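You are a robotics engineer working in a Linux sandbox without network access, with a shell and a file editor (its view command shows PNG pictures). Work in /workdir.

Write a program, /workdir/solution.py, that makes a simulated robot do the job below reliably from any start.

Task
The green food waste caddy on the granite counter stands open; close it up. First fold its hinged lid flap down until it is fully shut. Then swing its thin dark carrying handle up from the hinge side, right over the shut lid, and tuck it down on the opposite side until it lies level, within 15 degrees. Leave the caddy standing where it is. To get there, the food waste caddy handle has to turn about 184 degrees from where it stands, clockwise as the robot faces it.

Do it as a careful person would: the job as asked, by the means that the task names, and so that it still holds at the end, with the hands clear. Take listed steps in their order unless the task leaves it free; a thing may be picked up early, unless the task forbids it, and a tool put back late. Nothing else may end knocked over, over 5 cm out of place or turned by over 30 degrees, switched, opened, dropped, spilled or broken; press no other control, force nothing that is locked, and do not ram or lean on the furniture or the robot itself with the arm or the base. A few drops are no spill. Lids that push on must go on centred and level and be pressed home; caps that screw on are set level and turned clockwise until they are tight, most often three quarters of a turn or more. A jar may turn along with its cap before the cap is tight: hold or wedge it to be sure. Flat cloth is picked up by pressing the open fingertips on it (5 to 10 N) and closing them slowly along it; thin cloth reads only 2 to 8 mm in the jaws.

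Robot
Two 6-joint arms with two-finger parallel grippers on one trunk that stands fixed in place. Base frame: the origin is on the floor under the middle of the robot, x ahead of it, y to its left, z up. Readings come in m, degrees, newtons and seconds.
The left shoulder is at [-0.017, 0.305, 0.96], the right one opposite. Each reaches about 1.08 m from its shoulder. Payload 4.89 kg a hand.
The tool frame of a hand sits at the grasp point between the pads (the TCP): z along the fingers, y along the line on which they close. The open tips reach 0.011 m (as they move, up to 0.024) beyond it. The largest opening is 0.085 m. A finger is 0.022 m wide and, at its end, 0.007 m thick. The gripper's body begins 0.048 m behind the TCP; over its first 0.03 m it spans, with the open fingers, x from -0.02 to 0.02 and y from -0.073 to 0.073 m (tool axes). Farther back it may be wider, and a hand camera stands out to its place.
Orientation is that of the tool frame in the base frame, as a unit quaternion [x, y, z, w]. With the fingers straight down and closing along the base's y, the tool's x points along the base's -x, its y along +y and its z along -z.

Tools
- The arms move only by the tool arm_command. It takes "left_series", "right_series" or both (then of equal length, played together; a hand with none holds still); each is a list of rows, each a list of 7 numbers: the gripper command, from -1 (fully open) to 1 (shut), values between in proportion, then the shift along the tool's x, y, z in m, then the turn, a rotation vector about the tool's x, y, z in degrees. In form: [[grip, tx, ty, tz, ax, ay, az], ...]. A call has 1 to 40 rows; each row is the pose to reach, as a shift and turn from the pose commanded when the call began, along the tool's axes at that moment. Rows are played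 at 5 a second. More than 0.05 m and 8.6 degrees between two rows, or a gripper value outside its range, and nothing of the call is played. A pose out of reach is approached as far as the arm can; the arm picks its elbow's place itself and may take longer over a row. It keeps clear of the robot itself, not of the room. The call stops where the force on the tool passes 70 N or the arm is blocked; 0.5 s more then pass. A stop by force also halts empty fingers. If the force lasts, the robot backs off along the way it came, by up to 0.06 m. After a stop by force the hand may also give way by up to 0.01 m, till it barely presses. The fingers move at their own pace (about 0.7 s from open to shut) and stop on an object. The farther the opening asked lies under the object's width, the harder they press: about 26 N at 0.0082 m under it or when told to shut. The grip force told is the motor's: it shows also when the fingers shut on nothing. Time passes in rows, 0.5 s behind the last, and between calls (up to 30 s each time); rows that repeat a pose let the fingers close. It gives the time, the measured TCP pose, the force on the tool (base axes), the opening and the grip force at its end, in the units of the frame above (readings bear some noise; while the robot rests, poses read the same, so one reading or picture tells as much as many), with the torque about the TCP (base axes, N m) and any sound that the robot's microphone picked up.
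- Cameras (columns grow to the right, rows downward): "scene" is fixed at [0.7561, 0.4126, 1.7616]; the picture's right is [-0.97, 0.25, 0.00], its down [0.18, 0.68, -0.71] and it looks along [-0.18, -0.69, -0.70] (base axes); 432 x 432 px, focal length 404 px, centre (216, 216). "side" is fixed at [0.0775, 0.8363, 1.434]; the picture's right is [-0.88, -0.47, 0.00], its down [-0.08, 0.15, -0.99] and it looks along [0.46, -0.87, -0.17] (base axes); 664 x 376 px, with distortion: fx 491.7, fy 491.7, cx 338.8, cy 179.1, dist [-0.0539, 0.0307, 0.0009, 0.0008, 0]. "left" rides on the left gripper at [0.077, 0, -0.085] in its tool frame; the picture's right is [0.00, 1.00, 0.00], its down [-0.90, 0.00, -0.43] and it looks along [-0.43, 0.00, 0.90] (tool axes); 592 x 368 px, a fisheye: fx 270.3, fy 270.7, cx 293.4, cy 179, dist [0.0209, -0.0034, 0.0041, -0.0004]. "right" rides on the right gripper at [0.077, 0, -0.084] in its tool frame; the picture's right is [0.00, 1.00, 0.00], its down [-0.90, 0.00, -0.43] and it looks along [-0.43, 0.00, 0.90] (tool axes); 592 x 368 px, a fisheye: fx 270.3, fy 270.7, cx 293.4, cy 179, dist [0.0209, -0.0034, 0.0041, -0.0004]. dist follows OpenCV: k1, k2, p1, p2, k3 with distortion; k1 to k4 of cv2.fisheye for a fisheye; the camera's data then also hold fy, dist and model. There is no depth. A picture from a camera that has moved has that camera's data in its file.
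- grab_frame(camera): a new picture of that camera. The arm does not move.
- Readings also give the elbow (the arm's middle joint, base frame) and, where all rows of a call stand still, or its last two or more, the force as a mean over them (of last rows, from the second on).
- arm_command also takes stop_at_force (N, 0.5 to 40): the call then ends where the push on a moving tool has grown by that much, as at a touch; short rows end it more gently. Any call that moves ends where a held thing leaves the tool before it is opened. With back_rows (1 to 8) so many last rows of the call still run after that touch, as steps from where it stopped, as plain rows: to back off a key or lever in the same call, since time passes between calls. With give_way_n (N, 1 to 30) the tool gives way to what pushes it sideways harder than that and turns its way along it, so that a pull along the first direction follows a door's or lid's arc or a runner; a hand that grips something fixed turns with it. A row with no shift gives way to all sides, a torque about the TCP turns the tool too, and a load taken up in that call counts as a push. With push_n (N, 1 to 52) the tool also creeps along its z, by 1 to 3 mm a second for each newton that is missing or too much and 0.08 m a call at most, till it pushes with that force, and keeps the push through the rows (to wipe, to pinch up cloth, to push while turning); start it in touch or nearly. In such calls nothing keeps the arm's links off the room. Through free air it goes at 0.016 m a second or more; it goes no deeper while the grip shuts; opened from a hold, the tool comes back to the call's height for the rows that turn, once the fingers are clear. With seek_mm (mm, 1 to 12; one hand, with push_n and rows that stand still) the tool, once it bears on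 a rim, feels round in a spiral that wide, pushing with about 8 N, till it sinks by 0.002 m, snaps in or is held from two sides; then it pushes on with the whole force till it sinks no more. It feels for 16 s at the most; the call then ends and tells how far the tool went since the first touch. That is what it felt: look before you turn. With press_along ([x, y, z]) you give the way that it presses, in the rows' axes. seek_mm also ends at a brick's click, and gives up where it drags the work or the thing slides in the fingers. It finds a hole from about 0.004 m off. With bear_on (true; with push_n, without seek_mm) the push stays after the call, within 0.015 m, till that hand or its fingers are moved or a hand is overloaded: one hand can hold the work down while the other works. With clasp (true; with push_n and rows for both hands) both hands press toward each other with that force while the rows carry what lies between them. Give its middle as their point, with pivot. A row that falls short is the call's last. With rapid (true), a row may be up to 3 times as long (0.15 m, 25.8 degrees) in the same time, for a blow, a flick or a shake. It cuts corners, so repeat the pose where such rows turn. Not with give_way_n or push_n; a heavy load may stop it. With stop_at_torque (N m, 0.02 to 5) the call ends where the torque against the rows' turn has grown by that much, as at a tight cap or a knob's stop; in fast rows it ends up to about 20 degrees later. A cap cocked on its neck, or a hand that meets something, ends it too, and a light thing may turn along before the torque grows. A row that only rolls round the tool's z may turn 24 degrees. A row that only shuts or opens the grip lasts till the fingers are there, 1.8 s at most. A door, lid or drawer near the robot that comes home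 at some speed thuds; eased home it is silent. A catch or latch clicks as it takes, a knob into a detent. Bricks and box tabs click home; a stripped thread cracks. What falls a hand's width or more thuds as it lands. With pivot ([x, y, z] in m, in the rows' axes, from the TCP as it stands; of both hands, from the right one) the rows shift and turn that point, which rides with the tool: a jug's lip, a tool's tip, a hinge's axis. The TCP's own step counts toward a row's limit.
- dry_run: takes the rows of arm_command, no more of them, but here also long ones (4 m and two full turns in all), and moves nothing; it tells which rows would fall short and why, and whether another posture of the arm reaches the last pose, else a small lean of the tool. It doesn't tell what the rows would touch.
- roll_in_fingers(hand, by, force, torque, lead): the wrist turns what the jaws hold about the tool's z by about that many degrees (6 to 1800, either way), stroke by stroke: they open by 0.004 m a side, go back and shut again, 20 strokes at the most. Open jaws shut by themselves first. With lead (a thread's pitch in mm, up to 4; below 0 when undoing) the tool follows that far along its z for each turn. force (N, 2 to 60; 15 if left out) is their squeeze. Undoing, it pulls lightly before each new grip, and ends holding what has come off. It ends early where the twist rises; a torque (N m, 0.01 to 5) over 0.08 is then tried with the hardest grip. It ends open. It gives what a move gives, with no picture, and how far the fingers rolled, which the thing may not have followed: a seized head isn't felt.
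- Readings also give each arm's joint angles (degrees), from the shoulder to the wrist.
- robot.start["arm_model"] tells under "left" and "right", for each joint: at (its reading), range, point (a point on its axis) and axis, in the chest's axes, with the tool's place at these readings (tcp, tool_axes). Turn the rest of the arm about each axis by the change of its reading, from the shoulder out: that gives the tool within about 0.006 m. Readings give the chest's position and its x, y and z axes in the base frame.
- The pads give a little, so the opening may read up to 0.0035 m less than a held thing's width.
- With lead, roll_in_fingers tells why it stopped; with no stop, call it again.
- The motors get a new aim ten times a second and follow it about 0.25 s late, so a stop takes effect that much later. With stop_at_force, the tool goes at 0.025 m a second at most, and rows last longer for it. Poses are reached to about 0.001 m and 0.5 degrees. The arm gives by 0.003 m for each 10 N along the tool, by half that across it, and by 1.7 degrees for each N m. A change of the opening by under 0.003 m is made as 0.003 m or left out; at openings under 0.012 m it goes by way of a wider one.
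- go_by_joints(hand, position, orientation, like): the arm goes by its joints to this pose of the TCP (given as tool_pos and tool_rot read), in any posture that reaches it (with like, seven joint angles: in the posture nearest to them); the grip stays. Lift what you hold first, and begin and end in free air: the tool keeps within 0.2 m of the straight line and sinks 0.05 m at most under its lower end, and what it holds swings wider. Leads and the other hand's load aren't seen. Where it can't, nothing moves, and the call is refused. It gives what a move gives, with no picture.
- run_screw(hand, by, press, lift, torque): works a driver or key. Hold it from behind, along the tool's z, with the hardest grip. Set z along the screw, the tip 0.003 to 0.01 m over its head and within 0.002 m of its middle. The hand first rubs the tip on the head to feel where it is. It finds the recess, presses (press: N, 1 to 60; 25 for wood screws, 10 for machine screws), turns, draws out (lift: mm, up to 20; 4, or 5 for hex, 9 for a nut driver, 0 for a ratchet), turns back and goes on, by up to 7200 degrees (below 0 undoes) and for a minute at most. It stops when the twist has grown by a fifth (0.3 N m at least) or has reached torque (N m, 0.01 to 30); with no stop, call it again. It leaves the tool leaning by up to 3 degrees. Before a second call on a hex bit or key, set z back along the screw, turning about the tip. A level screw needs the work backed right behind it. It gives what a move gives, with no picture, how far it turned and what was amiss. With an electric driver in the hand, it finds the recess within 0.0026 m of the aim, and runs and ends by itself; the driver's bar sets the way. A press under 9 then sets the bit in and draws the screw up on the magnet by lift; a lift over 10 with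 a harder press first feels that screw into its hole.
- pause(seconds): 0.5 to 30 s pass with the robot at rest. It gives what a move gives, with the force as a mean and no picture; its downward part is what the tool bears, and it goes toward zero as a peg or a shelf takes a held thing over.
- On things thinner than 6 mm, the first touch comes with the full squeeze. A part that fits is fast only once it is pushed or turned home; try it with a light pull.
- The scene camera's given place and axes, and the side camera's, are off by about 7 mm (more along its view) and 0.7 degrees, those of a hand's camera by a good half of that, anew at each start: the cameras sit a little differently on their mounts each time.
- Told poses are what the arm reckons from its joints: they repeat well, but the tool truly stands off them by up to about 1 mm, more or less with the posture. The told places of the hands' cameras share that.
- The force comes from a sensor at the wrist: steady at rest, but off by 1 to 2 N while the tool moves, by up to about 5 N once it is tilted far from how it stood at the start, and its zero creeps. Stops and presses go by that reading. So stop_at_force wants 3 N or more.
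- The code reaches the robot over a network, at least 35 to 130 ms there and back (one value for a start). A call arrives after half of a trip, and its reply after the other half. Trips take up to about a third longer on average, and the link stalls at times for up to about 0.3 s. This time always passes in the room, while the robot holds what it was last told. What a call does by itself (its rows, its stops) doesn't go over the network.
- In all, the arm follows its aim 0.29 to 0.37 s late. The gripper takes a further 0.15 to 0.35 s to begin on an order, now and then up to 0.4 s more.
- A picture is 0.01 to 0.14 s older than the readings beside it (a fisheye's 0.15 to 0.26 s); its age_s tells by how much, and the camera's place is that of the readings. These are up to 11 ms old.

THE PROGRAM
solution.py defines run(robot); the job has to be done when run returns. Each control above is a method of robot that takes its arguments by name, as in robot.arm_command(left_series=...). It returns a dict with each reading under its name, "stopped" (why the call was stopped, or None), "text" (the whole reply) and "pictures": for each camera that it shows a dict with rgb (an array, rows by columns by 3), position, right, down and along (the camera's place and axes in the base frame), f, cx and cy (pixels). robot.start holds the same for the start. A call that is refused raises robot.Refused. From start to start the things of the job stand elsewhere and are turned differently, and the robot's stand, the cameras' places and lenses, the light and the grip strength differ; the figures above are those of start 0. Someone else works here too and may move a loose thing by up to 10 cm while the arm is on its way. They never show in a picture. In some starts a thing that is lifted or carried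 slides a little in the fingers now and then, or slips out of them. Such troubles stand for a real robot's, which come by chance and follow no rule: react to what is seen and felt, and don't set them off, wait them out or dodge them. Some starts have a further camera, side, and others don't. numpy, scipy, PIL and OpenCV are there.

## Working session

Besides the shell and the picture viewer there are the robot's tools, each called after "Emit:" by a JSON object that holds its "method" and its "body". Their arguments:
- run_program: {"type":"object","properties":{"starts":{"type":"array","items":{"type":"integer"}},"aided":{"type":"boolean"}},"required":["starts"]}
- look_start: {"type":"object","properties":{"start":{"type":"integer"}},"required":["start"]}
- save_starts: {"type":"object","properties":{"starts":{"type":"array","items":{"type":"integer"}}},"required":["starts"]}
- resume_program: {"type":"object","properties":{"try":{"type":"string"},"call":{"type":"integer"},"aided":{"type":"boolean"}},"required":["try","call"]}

Start 0 reads:
clock: 0.0
left_tool_pos: [0.3861, 0.0417, 1.3508]
left_tool_rot: [0.0, 1.0, 0.0, 0.001]
left_force: [0.0, 0.0, 0.0]
left_moment: [0.0, 0.0, 0.0]
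left_opening: 0.0852
left_grasp_force: 0.1
left_joint angles: [33.7, 6.8, 0.0, 50.8, 57.6, 90.0, 33.7]
left_elbow: [0.098, 0.386, 1.3819]
right_tool_pos: [0.3695, -0.2973, 1.2964]
right_tool_rot: [-0.001, 1.0, 0.0, 0.0]
right_force: [0.0, 0.0, 0.0]
right_moment: [0.0, 0.0, 0.0]
right_opening: 0.0852
right_grasp_force: 0.2
right_joint angles: [-2.1, -19.9, 0.0, 82.7, 62.9, 90.0, -2.2]
right_elbow: [-0.0838, -0.4079, 1.36]
chest position: [-0.0001, -0.0002, 0.9602]
chest axes: [[1.0, 0.0, 0.0], [0.0, 1.0, 0.0], [0.0, 0.0, 1.0]]
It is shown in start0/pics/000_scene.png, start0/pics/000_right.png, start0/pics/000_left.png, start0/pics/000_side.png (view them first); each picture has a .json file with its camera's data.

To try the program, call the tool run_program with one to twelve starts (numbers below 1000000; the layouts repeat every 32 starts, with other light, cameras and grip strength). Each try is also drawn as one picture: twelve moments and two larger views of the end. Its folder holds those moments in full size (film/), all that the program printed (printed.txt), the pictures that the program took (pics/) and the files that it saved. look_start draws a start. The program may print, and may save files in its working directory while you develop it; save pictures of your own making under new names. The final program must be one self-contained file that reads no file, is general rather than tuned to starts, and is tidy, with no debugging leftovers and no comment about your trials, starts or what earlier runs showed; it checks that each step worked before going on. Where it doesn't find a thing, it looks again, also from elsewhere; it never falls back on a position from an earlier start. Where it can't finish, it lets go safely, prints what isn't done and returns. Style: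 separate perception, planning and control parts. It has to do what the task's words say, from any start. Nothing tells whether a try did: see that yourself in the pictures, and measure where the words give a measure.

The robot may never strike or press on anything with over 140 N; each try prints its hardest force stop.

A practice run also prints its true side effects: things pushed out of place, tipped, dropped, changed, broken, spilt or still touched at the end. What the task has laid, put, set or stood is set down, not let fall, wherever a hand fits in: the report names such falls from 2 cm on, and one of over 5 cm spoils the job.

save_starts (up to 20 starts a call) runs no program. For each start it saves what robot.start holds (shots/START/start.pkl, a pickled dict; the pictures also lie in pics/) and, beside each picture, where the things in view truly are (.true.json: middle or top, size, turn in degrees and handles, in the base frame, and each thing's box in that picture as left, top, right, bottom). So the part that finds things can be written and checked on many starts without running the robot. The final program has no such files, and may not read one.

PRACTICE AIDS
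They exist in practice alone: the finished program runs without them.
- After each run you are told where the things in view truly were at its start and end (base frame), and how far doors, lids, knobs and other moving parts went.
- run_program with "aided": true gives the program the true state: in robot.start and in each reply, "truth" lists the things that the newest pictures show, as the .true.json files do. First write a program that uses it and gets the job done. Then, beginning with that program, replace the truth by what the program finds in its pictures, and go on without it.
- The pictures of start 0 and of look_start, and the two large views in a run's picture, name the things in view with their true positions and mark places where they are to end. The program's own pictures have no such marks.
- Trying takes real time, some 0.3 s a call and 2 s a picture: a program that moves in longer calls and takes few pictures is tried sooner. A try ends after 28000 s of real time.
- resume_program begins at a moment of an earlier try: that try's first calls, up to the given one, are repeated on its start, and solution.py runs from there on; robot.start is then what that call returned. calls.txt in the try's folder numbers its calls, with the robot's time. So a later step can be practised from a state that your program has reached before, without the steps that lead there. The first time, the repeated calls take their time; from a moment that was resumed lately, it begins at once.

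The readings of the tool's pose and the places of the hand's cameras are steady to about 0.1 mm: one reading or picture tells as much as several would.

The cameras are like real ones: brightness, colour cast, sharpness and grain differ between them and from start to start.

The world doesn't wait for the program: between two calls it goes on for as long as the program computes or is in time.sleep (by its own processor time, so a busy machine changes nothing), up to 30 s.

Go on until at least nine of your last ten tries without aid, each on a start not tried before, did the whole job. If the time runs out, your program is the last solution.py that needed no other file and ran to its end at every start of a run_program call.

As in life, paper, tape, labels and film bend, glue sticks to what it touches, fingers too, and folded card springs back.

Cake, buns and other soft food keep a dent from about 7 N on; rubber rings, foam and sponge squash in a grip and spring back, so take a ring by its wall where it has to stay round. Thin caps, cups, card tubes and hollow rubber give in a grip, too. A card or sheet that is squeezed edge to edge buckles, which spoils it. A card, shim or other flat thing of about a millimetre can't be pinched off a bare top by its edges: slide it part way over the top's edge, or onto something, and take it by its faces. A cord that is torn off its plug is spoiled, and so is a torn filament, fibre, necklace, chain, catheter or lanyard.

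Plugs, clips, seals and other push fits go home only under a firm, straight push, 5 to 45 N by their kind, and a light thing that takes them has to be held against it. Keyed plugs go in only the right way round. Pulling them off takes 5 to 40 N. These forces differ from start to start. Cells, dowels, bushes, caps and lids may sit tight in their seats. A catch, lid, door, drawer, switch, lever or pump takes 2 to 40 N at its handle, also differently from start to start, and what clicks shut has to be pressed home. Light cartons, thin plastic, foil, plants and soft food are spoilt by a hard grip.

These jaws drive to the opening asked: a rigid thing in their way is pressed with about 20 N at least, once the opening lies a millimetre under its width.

```bash
cd /workdir; ls -laR . | head -60; cat start0/pics/*.json; nproc; free -g; python3 -V
```

```text
.:
total 16
drwxr-xr-x  4 agent agent 4096 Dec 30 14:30 .
drwxr-xr-x 22 root  root  4096 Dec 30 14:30 ..
drwxr-xr-x  2 agent agent 4096 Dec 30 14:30 pics
drwxr-xr-x  3 agent agent 4096 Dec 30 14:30 start0

./pics:
total 8
drwxr-xr-x 2 agent agent 4096 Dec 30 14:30 .
drwxr-xr-x 4 agent agent 4096 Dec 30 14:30 ..

./start0:
total 12
drwxr-xr-x 3 agent agent 4096 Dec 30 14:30 .
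drwxr-xr-x 4 agent agent 4096 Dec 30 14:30 ..
drwxr-xr-x 2 agent agent 4096 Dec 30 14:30 pics

./start0/pics:
total 1448
drwxr-xr-x 2 agent agent   4096 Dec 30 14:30 .
drwxr-xr-x 3 agent agent   4096 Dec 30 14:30 ..
-rw-r--r-- 1 agent agent    272 Jan  1  1970 000_left.json
-rw-r--r-- 1 agent agent 361168 Jan  1  1970 000_left.png
-rw-r--r-- 1 agent agent    267 Jan  1  1970 000_right.json
-rw-r--r-- 1 agent agent 368288 Jan  1  1970 000_right.png
-rw-r--r-- 1 agent agent    198 Jan  1  1970 000_scene.json
-rw-r--r-- 1 agent agent 329385 Jan  1  1970 000_scene.png
-rw-r--r-- 1 agent agent    273 Jan  1  1970 000_side.json
-rw-r--r-- 1 agent agent 389890 Jan  1  1970 000_side.png
{"position": [0.3095, 0.0419, 1.4347], "right": [-0.0006, 1.0, -0.0016], "down": [0.9019, 0.0013, 0.432], "along": [0.432, -0.0011, -0.9019], "f": 270.3, "cx": 293.4, "cy": 179.0, "fy": 270.7, "dist": [0.0209, -0.0034, 0.0041, -0.0004], "model": "fisheye", "age_s": 0.198}{"position": [0.2918, -0.297, 1.3817], "right": [-0.001, 1.0, -0.0005], "down": [0.902, 0.0011, 0.4318], "along": [0.4318, 0.0, -0.902], "f": 270.3, "cx": 293.4, "cy": 179.0, "fy": 270.7, "dist": [0.0209, -0.0034, 0.0041, -0.0004], "model": "fisheye", "age_s": 0.211}{"position": [0.7561, 0.4126, 1.7616], "right": [-0.9674, 0.2532, 0.0], "down": [0.1784, 0.6816, -0.7097], "along": [-0.1797, -0.6865, -0.7045], "f": 404.4, "cx": 216.0, "cy": 216.0, "age_s": 0.107}{"position": [0.0775, 0.8363, 1.434], "right": [-0.8843, -0.4668, 0.0], "down": [-0.0798, 0.1512, -0.9853], "along": [0.46, -0.8713, -0.171], "f": 491.7, "cx": 338.8, "cy": 179.1, "fy": 491.7, "dist": [-0.0539, 0.0307, 0.0009, 0.0008, 0], "model": "radial", "age_s": 0.092}2
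               total        used        free      shared  buff/cache   available
Mem:               3           0           3           0           0           3
Swap:              0           0           0
Python 3.13.15
```

View /workdir/start0/pics/000_scene.png

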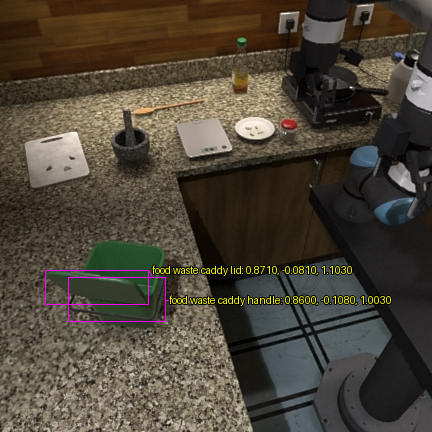

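View /workdir/start0/pics/000_right.png

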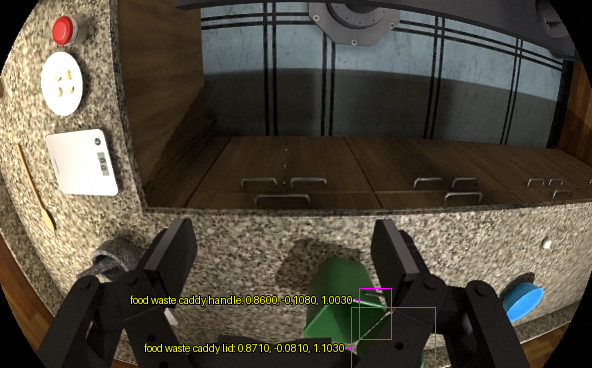

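View /workdir/start0/pics/000_left.png

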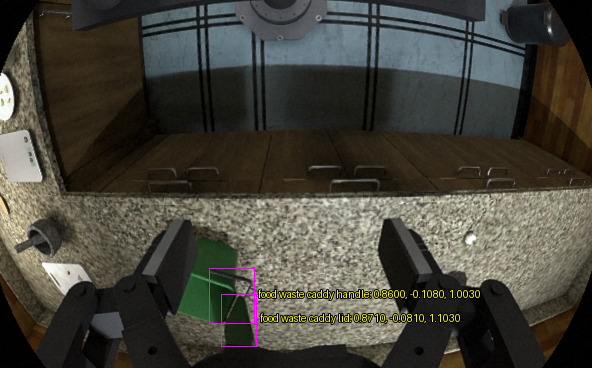

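View /workdir/start0/pics/000_side.png

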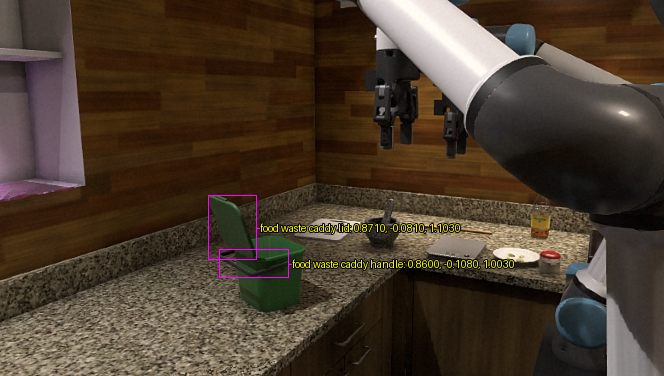

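Emit:
{"method": "save_starts", "body": {"starts": [0,1,2,3,4,5,6,7,8,9,10,11,12,13,14,15]}}

```text
shots/0: start.pkl, pics/000_scene.true.json, pics/000_right.true.json, pics/000_left.true.json, pics/000_side.true.json
shots/1: start.pkl, pics/000_scene.true.json, pics/000_right.true.json, pics/000_left.true.json, pics/000_side.true.json
shots/2: start.pkl, pics/000_scene.true.json, pics/000_right.true.json, pics/000_left.true.json, pics/000_side.true.json
shots/3: start.pkl, pics/000_scene.true.json, pics/000_right.true.json, pics/000_left.true.json, pics/000_side.true.json
shots/4: start.pkl, pics/000_scene.true.json, pics/000_right.true.json, pics/000_left.true.json, pics/000_side.true.json
shots/5: start.pkl, pics/000_scene.true.json, pics/000_right.true.json, pics/000_left.true.json, pics/000_side.true.json
shots/6: start.pkl, pics/000_scene.true.json, pics/000_right.true.json, pics/000_left.true.json, pics/000_side.true.json
shots/7: start.pkl, pics/000_scene.true.json, pics/000_right.true.json, pics/000_left.true.json, pics/000_side.true.json
shots/8: start.pkl, pics/000_scene.true.json, pics/000_right.true.json, pics/000_left.true.json, pics/000_side.true.json
shots/9: start.pkl, pics/000_scene.true.json, pics/000_right.true.json, pics/000_left.true.json, pics/000_side.true.json
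shots/10: start.pkl, pics/000_scene.true.json, pics/000_right.true.json, pics/000_left.true.json, pics/000_side.true.json
shots/11: start.pkl, pics/000_scene.true.json, pics/000_right.true.json, pics/000_left.true.json, pics/000_side.true.json
shots/12: start.pkl, pics/000_scene.true.json, pics/000_right.true.json, pics/000_left.true.json, pics/000_side.true.json
shots/13: start.pkl, pics/000_scene.true.json, pics/000_right.true.json, pics/000_left.true.json, pics/000_side.true.json
shots/14: start.pkl, pics/000_scene.true.json, pics/000_right.true.json, pics/000_left.true.json, pics/000_side.true.json
shots/15: start.pkl, pics/000_scene.true.json, pics/000_right.true.json, pics/000_left.true.json, pics/000_side.true.json
```

```bash
cd /workdir; ls shots/0 shots/0/pics; for f in shots/0/pics/*.true.json; do echo $f; cat $f; echo; done; python3 -c "
import pickle
d=pickle.load(open('shots/0/start.pkl','rb'))
for k,v in d.items():
    if k=='pictures':
        for c,p in v.items(): print(c,{a:(b if a!='rgb' else b.shape) for a,b in p.items()})
    else: print(k,repr(v))
"; pip list 2>/dev/null
```

```text
shots/0:
pics
start.pkl

shots/0/pics:
000_left.json
000_left.png
000_left.true.json
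000_right.json
000_right.png
000_right.true.json
000_scene.json
000_scene.png
000_scene.true.json
000_side.json
000_side.png
000_side.true.json
shots/0/pics/000_left.true.json
{"time_s": 0.0, "things": [{"name": "food waste caddy lid", "centre": [0.871, -0.081, 1.103], "handles": [[0.88, -0.06, 1.18]], "moves": "turns", "axis": [-0.92, 0.4, 0.0], "pivot": [0.86, -0.107, 1.032], "now": 108.0, "shut_open": [0.0, 108.0], "box": [221, 294, 256, 346]}, {"name": "food waste caddy handle", "centre": [0.86, -0.108, 1.003], "handles": [[0.87, -0.084, 1.001]], "moves": "turns", "axis": [0.92, -0.4, 0.0], "pivot": [0.83, -0.177, 1.008], "now": -94.0, "shut_open": [-94.0, 94.0], "box": [209, 268, 254, 323]}]}
shots/0/pics/000_right.true.json
{"time_s": 0.0, "things": [{"name": "food waste caddy lid", "centre": [0.871, -0.081, 1.103], "handles": [[0.88, -0.06, 1.18]], "moves": "turns", "axis": [-0.92, 0.4, 0.0], "pivot": [0.86, -0.107, 1.032], "now": 108.0, "shut_open": [0.0, 108.0], "box": [351, 307, 435, 391]}, {"name": "food waste caddy handle", "centre": [0.86, -0.108, 1.003], "handles": [[0.87, -0.084, 1.001]], "moves": "turns", "axis": [0.92, -0.4, 0.0], "pivot": [0.83, -0.177, 1.008], "now": -94.0, "shut_open": [-94.0, 94.0], "box": [359, 288, 391, 339]}]}
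shots/0/pics/000_scene.true.json
{"time_s": 0.0, "things": [{"name": "food waste caddy lid", "centre": [0.871, -0.081, 1.103], "handles": [[0.88, -0.06, 1.18]], "moves": "turns", "axis": [-0.92, 0.4, 0.0], "pivot": [0.86, -0.107, 1.032], "now": 108.0, "shut_open": [0.0, 108.0], "box": [45, 270, 148, 304]}, {"name": "food waste caddy handle", "centre": [0.86, -0.108, 1.003], "handles": [[0.87, -0.084, 1.001]], "moves": "turns", "axis": [0.92, -0.4, 0.0], "pivot": [0.83, -0.177, 1.008], "now": -94.0, "shut_open": [-94.0, 94.0], "box": [68, 277, 165, 321]}]}
shots/0/pics/000_side.true.json
{"time_s": 0.0, "things": [{"name": "food waste caddy lid", "centre": [0.871, -0.081, 1.103], "handles": [[0.88, -0.06, 1.18]], "moves": "turns", "axis": [-0.92, 0.4, 0.0], "pivot": [0.86, -0.107, 1.032], "now": 108.0, "shut_open": [0.0, 108.0], "box": [208, 195, 256, 259]}, {"name": "food waste caddy handle", "centre": [0.86, -0.108, 1.003], "handles": [[0.87, -0.084, 1.001]], "moves": "turns", "axis": [0.92, -0.4, 0.0], "pivot": [0.83, -0.177, 1.008], "now": -94.0, "shut_open": [-94.0, 94.0], "box": [219, 249, 288, 277]}]}
stopped None
text 'clock: 0.0\nleft_tool_pos: [0.3861, 0.0417, 1.3508]\nleft_tool_rot: [0.0, 1.0, 0.0, 0.001]\nleft_force: [0.0, 0.0, 0.0]\nleft_moment: [0.0, 0.0, 0.0]\nleft_opening: 0.0852\nleft_grasp_force: 0.1\nleft_joint angles: [33.7, 6.8, 0.0, 50.8, 57.6, 90.0, 33.7]\nleft_elbow: [0.098, 0.386, 1.3819]\nright_tool_pos: [0.3695, -0.2973, 1.2964]\nright_tool_rot: [-0.001, 1.0, 0.0, 0.0]\nright_force: [0.0, 0.0, 0.0]\nright_moment: [0.0, 0.0, 0.0]\nright_opening: 0.0852\nright_grasp_force: 0.2\nright_joint angles: [-2.1, -19.9, 0.0, 82.7, 62.9, 90.0, -2.2]\nright_elbow: [-0.0838, -0.4079, 1.36]\nchest position: [-0.0001, -0.0002, 0.9602]\nchest axes: [[1.0, 0.0, 0.0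], [0.0, 1.0, 0.0], [0.0, 0.0, 1.0]]'
clock 0.0
left_tool_pos [0.3861, 0.0417, 1.3508]
left_tool_rot [0.0, 1.0, 0.0, 0.001]
left_force [0.0, 0.0, 0.0]
left_moment [0.0, 0.0, 0.0]
left_opening 0.0852
left_grasp_force 0.1
left_joint angles [33.7, 6.8, 0.0, 50.8, 57.6, 90.0, 33.7]
left_elbow [0.098, 0.386, 1.3819]
right_tool_pos [0.3695, -0.2973, 1.2964]
right_tool_rot [-0.001, 1.0, 0.0, 0.0]
right_force [0.0, 0.0, 0.0]
right_moment [0.0, 0.0, 0.0]
right_opening 0.0852
right_grasp_force 0.2
right_joint angles [-2.1, -19.9, 0.0, 82.7, 62.9, 90.0, -2.2]
right_elbow [-0.0838, -0.4079, 1.36]
chest position [-0.0001, -0.0002, 0.9602]
chest axes [[1.0, 0.0, 0.0], [0.0, 1.0, 0.0], [0.0, 0.0, 1.0]]
scene {'position': array([0.7561, 0.4126, 1.7616]), 'right': array([-0.9674,  0.2532,  0.    ]), 'down': array([ 0.1784,  0.6816, -0.7097]), 'along': array([-0.1797, -0.6865, -0.7045]), 'f': 404.4, 'cx': 216.0, 'cy': 216.0, 'age_s': 0.107, 'rgb': (432, 432, 3)}
right {'position': array([ 0.2918, -0.297 ,  1.3817]), 'right': array([-1.e-03,  1.e+00, -5.e-04]), 'down': array([0.902 , 0.0011, 0.4318]), 'along': array([ 0.4318,  0.    , -0.902 ]), 'f': 270.3, 'cx': 293.4, 'cy': 179.0, 'fy': 270.7, 'dist': array([ 0.0209, -0.0034,  0.0041, -0.0004]), 'model': 'fisheye', 'age_s': 0.211, 'rgb': (368, 592, 3)}
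left {'position': array([0.3095, 0.0419, 1.4347]), 'right': array([-6.0e-04,  1.0e+00, -1.6e-03]), 'down': array([0.9019, 0.0013, 0.432 ]), 'along': array([ 0.432 , -0.0011, -0.9019]), 'f': 270.3, 'cx': 293.4, 'cy': 179.0, 'fy': 270.7, 'dist': array([ 0.0209, -0.0034,  0.0041, -0.0004]), 'model': 'fisheye', 'age_s': 0.198, 'rgb': (368, 592, 3)}
side {'position': array([0.0775, 0.8363, 1.434 ]), 'right': array([-0.8843, -0.4668,  0.    ]), 'down': array([-0.0798,  0.1512, -0.9853]), 'along': array([ 0.46  , -0.8713, -0.171 ]), 'f': 491.7, 'cx': 338.8, 'cy': 179.1, 'fy': 491.7, 'dist': array([-0.0539,  0.0307,  0.0009,  0.0008,  0.    ]), 'model': 'radial', 'age_s': 0.092, 'rgb': (376, 664, 3)}
arm_model {'left': {'at': [33.68, 6.76, 0.0, 50.76, 57.6, 90.0, 33.73], 'range': [[-170.0, 170.0], [-95.0, 112.0], [0.0, 0.0], [2.0, 164.0], [-66.0, 273.0], [-170.0, 170.0], [-175.0, 175.0]], 'point': [[0.06, 0.42, 0.0], [-0.0165, 0.3052, 0.0], [-0.0165, 0.3052, 0.0], [0.0977, 0.3864, 0.422], [0.3729, 0.2031, 0.6326], [0.3025, 0.0974, 0.6326], [0.3858, 0.0418, 0.5327]], 'axis': [[0.0, 0.0, -1.0], [0.5546, 0.8321, 0.0], [0.0, 0.0, 0.0], [0.5546, 0.8321, 0.0], [-0.5546, -0.8321, 0.0], [0.8321, -0.5546, 0.0015], [-0.0012, 0.0008, 1.0]], 'slides': [False, False, False, False, False, False, False], 'tcp': [0.386, 0.0417, 0.3907], 'tool_axes': [[-1.0, -0.0008, -0.0012], [-0.0008, 1.0, -0.0008], [0.0012, -0.0008, -1.0]]}, 'right': {'at': [-2.1, -19.86, 0.0, 82.75, 62.92, 89.98, -2.17], 'range': [[-170.0, 170.0], [-95.0, 112.0], [0.0, 0.0], [2.0, 164.0], [-66.0, 273.0], [-170.0, 170.0], [-175.0, 175.0]], 'point': [[0.06, -0.42, 0.0], [0.0651, -0.2821, 0.0], [0.0651, -0.2821, 0.0], [-0.084, -0.4077, 0.3997], [0.2646, -0.4205, 0.5784], [0.2693, -0.2936, 0.5784], [0.3693, -0.2972, 0.4785]], 'axis':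 [[0.0, 0.0, 1.0], [0.0367, 0.9993, 0.0], [0.0, 0.0, 0.0], [0.0367, 0.9993, 0.0], [-0.0367, -0.9993, 0.0], [-0.9993, 0.0367, -0.0007], [0.0007, 0.0003, -1.0]], 'slides': [False, False, False, False, False, False, False], 'tcp': [0.3694, -0.2972, 0.3364], 'tool_axes': [[-1.0, -0.0011, -0.0007], [-0.0011, 1.0, 0.0003], [0.0007, 0.0003, -1.0]]}}
```

```bash
cd /workdir; python3 - <<'E'
import pickle,json,glob,numpy as np
from PIL import Image
for s in range(16):
    d=pickle.load(open(f'shots/{s}/start.pkl','rb'))
    th={}
    for f in glob.glob(f'shots/{s}/pics/*.true.json'):
        for t in json.load(open(f))['things']: th[t['name']]=t
    print(s,list(d['pictures']),d['left_tool_pos'],d['right_tool_pos'],d['chest position'], d['pictures']['scene']['position'],d['pictures']['scene']['rgb'].shape)
    for n,t in th.items(): print('   ',{k:v for k,v in t.items() if k not in('box','moves')})
ims=[]
W=Image.new('RGB',(432*4,432*4))
for s in range(16):
    d=pickle.load(open(f'shots/{s}/start.pkl','rb'))
    W.paste(Image.fromarray(d['pictures']['scene']['rgb']).resize((432,432)),(432*(s%4),432*(s//4)))
W.save('/tmp/m.png')
E
python3 -c "import cv2,scipy,numpy;print(cv2.__version__,scipy.__version__,numpy.__version__)"; python3 -c "import matplotlib" ; python3 -c "import torch"; which gcc
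```

```text
0 ['scene', 'right', 'left', 'side'] [0.3861, 0.0417, 1.3508] [0.3695, -0.2973, 1.2964] [-0.0001, -0.0002, 0.9602] [0.7561 0.4126 1.7616] (432, 432, 3)
    {'name': 'food waste caddy lid', 'centre': [0.871, -0.081, 1.103], 'handles': [[0.88, -0.06, 1.18]], 'axis': [-0.92, 0.4, 0.0], 'pivot': [0.86, -0.107, 1.032], 'now': 108.0, 'shut_open': [0.0, 108.0]}
    {'name': 'food waste caddy handle', 'centre': [0.86, -0.108, 1.003], 'handles': [[0.87, -0.084, 1.001]], 'axis': [0.92, -0.4, 0.0], 'pivot': [0.83, -0.177, 1.008], 'now': -94.0, 'shut_open': [-94.0, 94.0]}
1 ['scene', 'right', 'left', 'side'] [0.3713, 0.1128, 1.2965] [0.3439, -0.1787, 1.297] [0.0001, 0.0001, 0.9599] [ 0.6269 -0.6332  1.7846] (432, 432, 3)
    {'name': 'food waste caddy lid', 'centre': [0.911, -0.171, 1.103], 'handles': [[0.91, -0.195, 1.18]], 'axis': [1.0, -0.01, 0.0], 'pivot': [0.911, -0.143, 1.032], 'now': 108.0, 'shut_open': [0.0, 108.0]}
    {'name': 'food waste caddy handle', 'centre': [0.911, -0.142, 1.003], 'handles': [[0.911, -0.168, 1.001]], 'axis': [-1.0, 0.01, 0.0], 'pivot': [0.912, -0.067, 1.008], 'now': -94.0, 'shut_open': [-94.0, 94.0]}
2 ['scene', 'right', 'left', 'side'] [0.3621, 0.1377, 1.2968] [0.3581, -0.149, 1.3535] [0.0001, -0.0002, 0.96] [ 1.0137 -0.379   1.7492] (432, 432, 3)
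    {'name': 'food waste caddy lid', 'centre': [0.651, -0.029, 1.103], 'handles': [[0.628, -0.026, 1.18]], 'axis': [-0.12, -0.99, 0.0], 'pivot': [0.68, -0.032, 1.032], 'now': 108.0, 'shut_open': [0.0, 108.0]}
    {'name': 'food waste caddy handle', 'centre': [0.681, -0.032, 1.003], 'handles': [[0.654, -0.029, 1.001]], 'axis': [0.12, 0.99, 0.0], 'pivot': [0.755, -0.041, 1.008], 'now': -94.0, 'shut_open': [-94.0, 94.0]}
3 ['scene', 'right', 'left', 'side'] [0.3533, 0.1609, 1.2969] [0.3582, -0.1494, 1.327] [-0.0, -0.0, 0.9598] [0.6554 0.5589 1.7717] (432, 432, 3)
    {'name': 'food waste caddy lid', 'centre': [0.834, 0.123, 1.103], 'handles': [[0.829, 0.146, 1.18]], 'axis': [-0.97, -0.22, 0.0], 'pivot': [0.84, 0.096, 1.032], 'now': 108.0, 'shut_open': [0.0, 108.0]}
    {'name': 'food waste caddy handle', 'centre': [0.84, 0.095, 1.003], 'handles': [[0.834, 0.121, 1.001]], 'axis': [0.97, 0.22, 0.0], 'pivot': [0.857, 0.022, 1.008], 'now': -94.0, 'shut_open': [-94.0, 94.0]}
4 ['scene', 'right', 'left', 'side'] [0.382, 0.0691, 1.3309] [0.4084, -0.2411, 1.2961] [0.0, -0.0001, 0.96] [1.2244 0.3951 1.6478] (432, 432, 3)
    {'name': 'food waste caddy lid', 'centre': [1.007, -0.176, 1.103], 'handles': [[1.03, -0.169, 1.18]], 'axis': [-0.27, 0.96, 0.0], 'pivot': [0.98, -0.183, 1.032], 'now': 108.0, 'shut_open': [0.0, 108.0]}
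    {'name': 'food waste caddy handle', 'centre': [0.979, -0.184, 1.003], 'handles': [[1.004, -0.176, 1.001]], 'axis': [0.27, -0.96, 0.0], 'pivot': [0.907, -0.204, 1.008], 'now': -94.0, 'shut_open': [-94.0, 94.0]}
5 ['scene', 'right', 'left', 'side'] [0.3638, 0.1351, 1.2967] [0.3566, -0.1528, 1.2962] [0.0, -0.0001, 0.9601] [1.0314 0.6137 1.9874] (432, 432, 3)
    {'name': 'food waste caddy lid', 'centre': [0.739, 0.091, 1.103], 'handles': [[0.737, 0.114, 1.18]], 'axis': [-0.99, -0.11, 0.0], 'pivot': [0.742, 0.063, 1.032], 'now': 108.0, 'shut_open': [0.0, 108.0]}
    {'name': 'food waste caddy handle', 'centre': [0.743, 0.062, 1.003], 'handles': [[0.74, 0.088, 1.001]], 'axis': [0.99, 0.11, 0.0], 'pivot': [0.751, -0.012, 1.008], 'now': -94.0, 'shut_open': [-94.0, 94.0]}
6 ['scene', 'right', 'left', 'side'] [0.3789, 0.0838, 1.297] [0.4003, -0.3927, 1.2964] [0.0001, 0.0001, 0.96] [0.5888 0.553  2.1107] (432, 432, 3)
    {'name': 'food waste caddy lid', 'centre': [0.723, -0.148, 1.103], 'handles': [[0.708, -0.131, 1.18]], 'axis': [-0.77, -0.64, 0.0], 'pivot': [0.741, -0.17, 1.032], 'now': 108.0, 'shut_open': [0.0, 108.0]}
    {'name': 'food waste caddy handle', 'centre': [0.742, -0.171, 1.003], 'handles': [[0.725, -0.151, 1.001]], 'axis': [0.77, 0.64, 0.0], 'pivot': [0.79, -0.228, 1.008], 'now': -94.0, 'shut_open': [-94.0, 94.0]}
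7 ['scene', 'right', 'left', 'side'] [0.3649, 0.3031, 1.2962] [0.3825, -0.0662, 1.2967] [-0.0001, -0.0001, 0.96] [1.0108 0.5508 1.5977] (432, 432, 3)
    {'name': 'food waste caddy lid', 'centre': [0.656, 0.3, 1.103], 'handles': [[0.663, 0.323, 1.18]], 'axis': [-0.96, 0.27, 0.0], 'pivot': [0.649, 0.273, 1.032], 'now': 108.0, 'shut_open': [0.0, 108.0]}
    {'name': 'food waste caddy handle', 'centre': [0.648, 0.272, 1.003], 'handles': [[0.655, 0.297, 1.001]], 'axis': [0.96, -0.27, 0.0], 'pivot': [0.628, 0.2, 1.008], 'now': -94.0, 'shut_open': [-94.0, 94.0]}
    {'name': 'food waste caddy', 'centre': [0.628, 0.2, 0.955], 'size': [0.173, 0.152, 0.15], 'yaw': -16.0, 'tilt': 0, 'foot_top_z': [0.88, 1.03]}
8 ['scene', 'right', 'left', 'side'] [0.3555, 0.1557, 1.3361] [0.3587, -0.1477, 1.296] [-0.0001, -0.0, 0.96] [1.0121 1.1886 2.2589] (432, 432, 3)
    {'name': 'food waste caddy lid', 'centre': [1.03, 0.112, 1.103], 'handles': [[1.043, 0.131, 1.18]], 'axis': [-0.82, 0.57, 0.0], 'pivot': [1.014, 0.088, 1.032], 'now': 108.0, 'shut_open': [0.0, 108.0]}
    {'name': 'food waste caddy handle', 'centre': [1.014, 0.087, 1.003], 'handles': [[1.028, 0.109, 1.001]], 'axis': [0.82, -0.57, 0.0], 'pivot': [0.971, 0.026, 1.008], 'now': -94.0, 'shut_open': [-94.0, 94.0]}
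9 ['scene', 'right', 'left', 'side'] [0.3664, 0.1283, 1.3301] [0.3173, -0.223, 1.3378] [-0.0001, 0.0001, 0.9599] [ 0.0329 -0.8008  1.9034] (432, 432, 3)
    {'name': 'food waste caddy lid', 'centre': [0.968, -0.098, 1.103], 'handles': [[0.989, -0.088, 1.18]], 'axis': [-0.44, 0.9, 0.0], 'pivot': [0.942, -0.111, 1.032], 'now': 108.0, 'shut_open': [0.0, 108.0]}
    {'name': 'food waste caddy handle', 'centre': [0.941, -0.111, 1.003], 'handles': [[0.965, -0.1, 1.001]], 'axis': [0.44, -0.9, 0.0], 'pivot': [0.874, -0.144, 1.008], 'now': -94.0, 'shut_open': [-94.0, 94.0]}
10 ['scene', 'right', 'left', 'side'] [0.3718, 0.112, 1.337] [0.3376, -0.1921, 1.3448] [0.0, 0.0, 0.96] [0.615  0.5023 1.8408] (432, 432, 3)
    {'name': 'food waste caddy lid', 'centre': [0.939, -0.132, 1.103], 'handles': [[0.962, -0.133, 1.18]], 'axis': [0.04, 1.0, 0.0], 'pivot': [0.911, -0.131, 1.032], 'now': 108.0, 'shut_open': [0.0, 108.0]}
    {'name': 'food waste caddy handle', 'centre': [0.91, -0.131, 1.003], 'handles': [[0.936, -0.132, 1.001]], 'axis': [-0.04, -1.0, 0.0], 'pivot': [0.835, -0.128, 1.008], 'now': -94.0, 'shut_open': [-94.0, 94.0]}
11 ['scene', 'right', 'left', 'side'] [0.3722, 0.2945, 1.3226] [0.3817, -0.0666, 1.2966] [0.0002, 0.0, 0.96] [ 0.9131 -0.6634  1.9302] (432, 432, 3)
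    {'name': 'food waste caddy lid', 'centre': [0.808, 0.084, 1.103], 'handles': [[0.827, 0.071, 1.18]], 'axis': [0.56, 0.83, 0.0], 'pivot': [0.784, 0.099, 1.032], 'now': 108.0, 'shut_open': [0.0, 108.0]}
    {'name': 'food waste caddy handle', 'centre': [0.783, 0.1, 1.003], 'handles': [[0.805, 0.085, 1.001]], 'axis': [-0.56, -0.83, 0.0], 'pivot': [0.721, 0.142, 1.008], 'now': -94.0, 'shut_open': [-94.0, 94.0]}
12 ['scene', 'right', 'left', 'side'] [0.3734, 0.1074, 1.3254] [0.3441, -0.1795, 1.2957] [0.0001, -0.0, 0.9599] [0.6702 0.6142 1.8064] (432, 432, 3)
    {'name': 'food waste caddy lid', 'centre': [0.883, -0.09, 1.103], 'handles': [[0.861, -0.083, 1.18]], 'axis': [-0.32, -0.95, 0.0], 'pivot': [0.91, -0.099, 1.032], 'now': 108.0, 'shut_open': [0.0, 108.0]}
    {'name': 'food waste caddy handle', 'centre': [0.911, -0.099, 1.003], 'handles': [[0.886, -0.091, 1.001]], 'axis': [0.32, 0.95, 0.0], 'pivot': [0.982, -0.123, 1.008], 'now': -94.0, 'shut_open': [-94.0, 94.0]}
13 ['scene', 'right', 'left', 'side'] [0.3572, 0.1513, 1.296] [0.3421, -0.1828, 1.3416] [0.0001, 0.0001, 0.96] [ 0.6831 -0.71    1.6213] (432, 432, 3)
    {'name': 'food waste caddy lid', 'centre': [0.916, -0.05, 1.103], 'handles': [[0.939, -0.054, 1.18]], 'axis': [0.16, 0.99, 0.0], 'pivot': [0.888, -0.045, 1.032], 'now': 108.0, 'shut_open': [0.0, 108.0]}
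    {'name': 'food waste caddy handle', 'centre': [0.887, -0.045, 1.003], 'handles': [[0.913, -0.049, 1.001]], 'axis': [-0.16, -0.99, 0.0], 'pivot': [0.813, -0.033, 1.008], 'now': -94.0, 'shut_open': [-94.0, 94.0]}
14 ['scene', 'right', 'left', 'side'] [0.3721, 0.1107, 1.35] [0.3169, -0.2241, 1.3413] [0.0, -0.0003, 0.96] [ 0.9304 -1.0349  1.7803] (432, 432, 3)
    {'name': 'food waste caddy lid', 'centre': [0.879, -0.199, 1.103], 'handles': [[0.895, -0.215, 1.18]], 'axis': [0.73, 0.69, 0.0], 'pivot': [0.859, -0.178, 1.032], 'now': 108.0, 'shut_open': [0.0, 108.0]}
    {'name': 'food waste caddy handle', 'centre': [0.858, -0.177, 1.003], 'handles': [[0.877, -0.196, 1.001]], 'axis': [-0.73, -0.69, 0.0], 'pivot': [0.807, -0.123, 1.008], 'now': -94.0, 'shut_open': [-94.0, 94.0]}
15 ['scene', 'right', 'left', 'side'] [0.3761, 0.0965, 1.2964] [0.3534, -0.1591, 1.2965] [-0.0, -0.0, 0.9603] [0.8717 0.5396 1.5898] (432, 432, 3)
    {'name': 'food waste caddy lid', 'centre': [0.781, -0.005, 1.103], 'handles': [[0.795, 0.014, 1.18]], 'axis': [-0.79, 0.61, 0.0], 'pivot': [0.763, -0.027, 1.032], 'now': 108.0, 'shut_open': [0.0, 108.0]}
    {'name': 'food waste caddy handle', 'centre': [0.763, -0.028, 1.003], 'handles': [[0.779, -0.007, 1.001]], 'axis': [0.79, -0.61, 0.0], 'pivot': [0.717, -0.087, 1.008], 'now': -94.0, 'shut_open': [-94.0, 94.0]}
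4.12.0 1.16.1 2.3.5Traceback (most recent call last):
  File "<string>", line 1, in <module>
    import matplotlib
ModuleNotFoundError: No module named 'matplotlib'
Traceback (most recent call last):
  File "<string>", line 1, in <module>
    import torch
ModuleNotFoundError: No module named 'torch'
which: no gcc in (/usr/local/sbin:/usr/local/bin:/usr/sbin:/usr/bin:/sbin:/bin)
```

View /tmp/m.png

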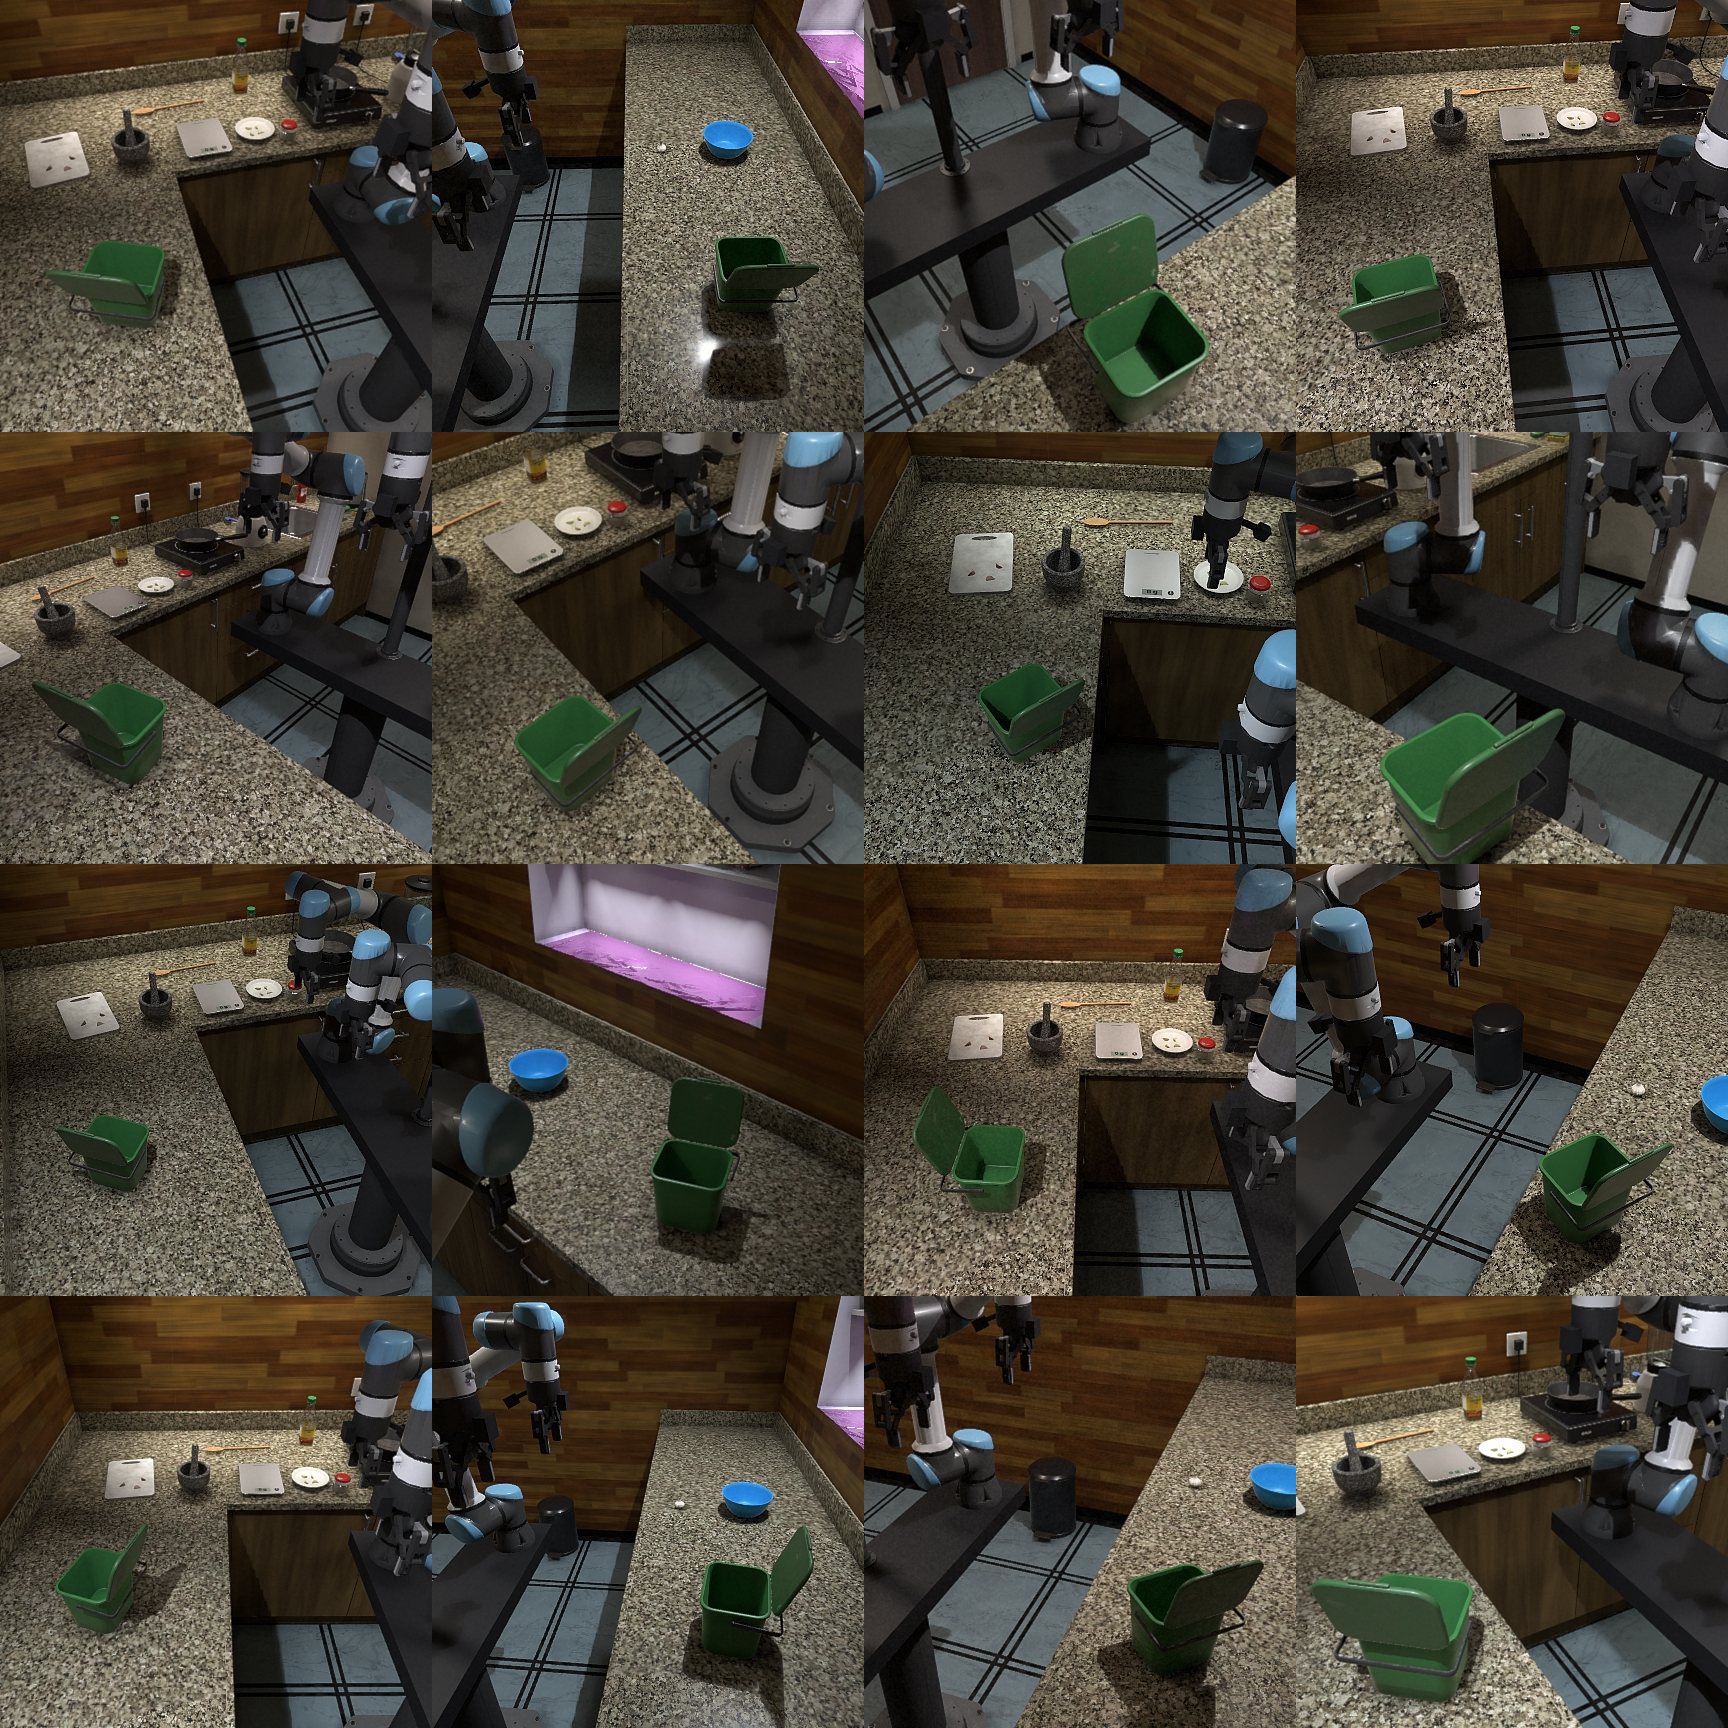

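```bash
cd /workdir; python3 - <<'E'
import pickle,json,glob,numpy as np
from PIL import Image
W=Image.new('RGB',(500*3,500*2))
for i,(s,c,box) in enumerate([(15,'scene',(0,240,200,440)),(2,'scene',(170,200,400,430)),(13,'scene',(240,210,410,380)),(7,'scene',(60,250,290,480)),(10,'scene',(30,205,180,355)),(14,'scene',(250,240,410,400))]):
    d=pickle.load(open(f'shots/{s}/start.pkl','rb'))
    im=Image.fromarray(d['pictures'][c]['rgb']).crop(box).resize((500,500),Image.BICUBIC)
    im=Image.fromarray((255*(np.array(im)/255)**0.7).astype('uint8'))
    W.paste(im,(500*(i%3),500*(i//3)))
W.save('/tmp/m.png')
W=Image.new('RGB',(664*3,376*4))
for i in range(12):
    d=pickle.load(open(f'shots/{i}/start.pkl','rb'))
    print(i,{c:(p['rgb'].shape,p['f'],p.get('model')) for c,p in d['pictures'].items()})
    W.paste(Image.fromarray(d['pictures']['side']['rgb']),(664*(i%3),376*(i//3)))
W.save('/tmp/m2.png')
E
```

```text
0 {'scene': ((432, 432, 3), 404.4, None), 'right': ((368, 592, 3), 270.3, 'fisheye'), 'left': ((368, 592, 3), 270.3, 'fisheye'), 'side': ((376, 664, 3), 491.7, 'radial')}
1 {'scene': ((432, 432, 3), 382.7, None), 'right': ((368, 592, 3), 270.3, 'fisheye'), 'left': ((368, 592, 3), 270.3, 'fisheye'), 'side': ((376, 664, 3), 491.7, 'radial')}
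2 {'scene': ((432, 432, 3), 491.7, None), 'right': ((368, 592, 3), 270.3, 'fisheye'), 'left': ((368, 592, 3), 270.3, 'fisheye'), 'side': ((376, 664, 3), 491.7, 'radial')}
3 {'scene': ((432, 432, 3), 424.7, None), 'right': ((368, 592, 3), 270.3, 'fisheye'), 'left': ((368, 592, 3), 270.3, 'fisheye'), 'side': ((376, 664, 3), 372.4, 'radial')}
4 {'scene': ((432, 432, 3), 406.3, None), 'right': ((368, 592, 3), 270.3, 'fisheye'), 'left': ((368, 592, 3), 270.3, 'fisheye'), 'side': ((376, 664, 3), 484.3, 'radial')}
5 {'scene': ((432, 432, 3), 593.5, None), 'right': ((368, 592, 3), 270.3, 'fisheye'), 'left': ((368, 592, 3), 270.3, 'fisheye'), 'side': ((376, 664, 3), 491.7, 'radial')}
6 {'scene': ((432, 432, 3), 593.5, None), 'right': ((368, 592, 3), 270.3, 'fisheye'), 'left': ((368, 592, 3), 270.3, 'fisheye'), 'side': ((376, 664, 3), 491.7, 'radial')}
7 {'scene': ((432, 432, 3), 539.0, None), 'right': ((368, 592, 3), 270.3, 'fisheye'), 'left': ((368, 592, 3), 270.3, 'fisheye'), 'side': ((376, 664, 3), 488.7, 'radial')}
8 {'scene': ((432, 432, 3), 593.5, None), 'right': ((368, 592, 3), 270.3, 'fisheye'), 'left': ((368, 592, 3), 270.3, 'fisheye'), 'side': ((376, 664, 3), 491.7, 'radial')}
9 {'scene': ((432, 432, 3), 593.5, None), 'right': ((368, 592, 3), 270.3, 'fisheye'), 'left': ((368, 592, 3), 270.3, 'fisheye'), 'side': ((376, 664, 3), 467.1, 'radial')}
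10 {'scene': ((432, 432, 3), 426.1, None), 'right': ((368, 592, 3), 270.3, 'fisheye'), 'left': ((368, 592, 3), 270.3, 'fisheye'), 'side': ((376, 664, 3), 413.1, 'radial')}
11 {'scene': ((432, 432, 3), 593.5, None), 'right': ((368, 592, 3), 270.3, 'fisheye'), 'left': ((368, 592, 3), 270.3, 'fisheye'), 'side': ((376, 664, 3), 396.7, 'radial')}
```

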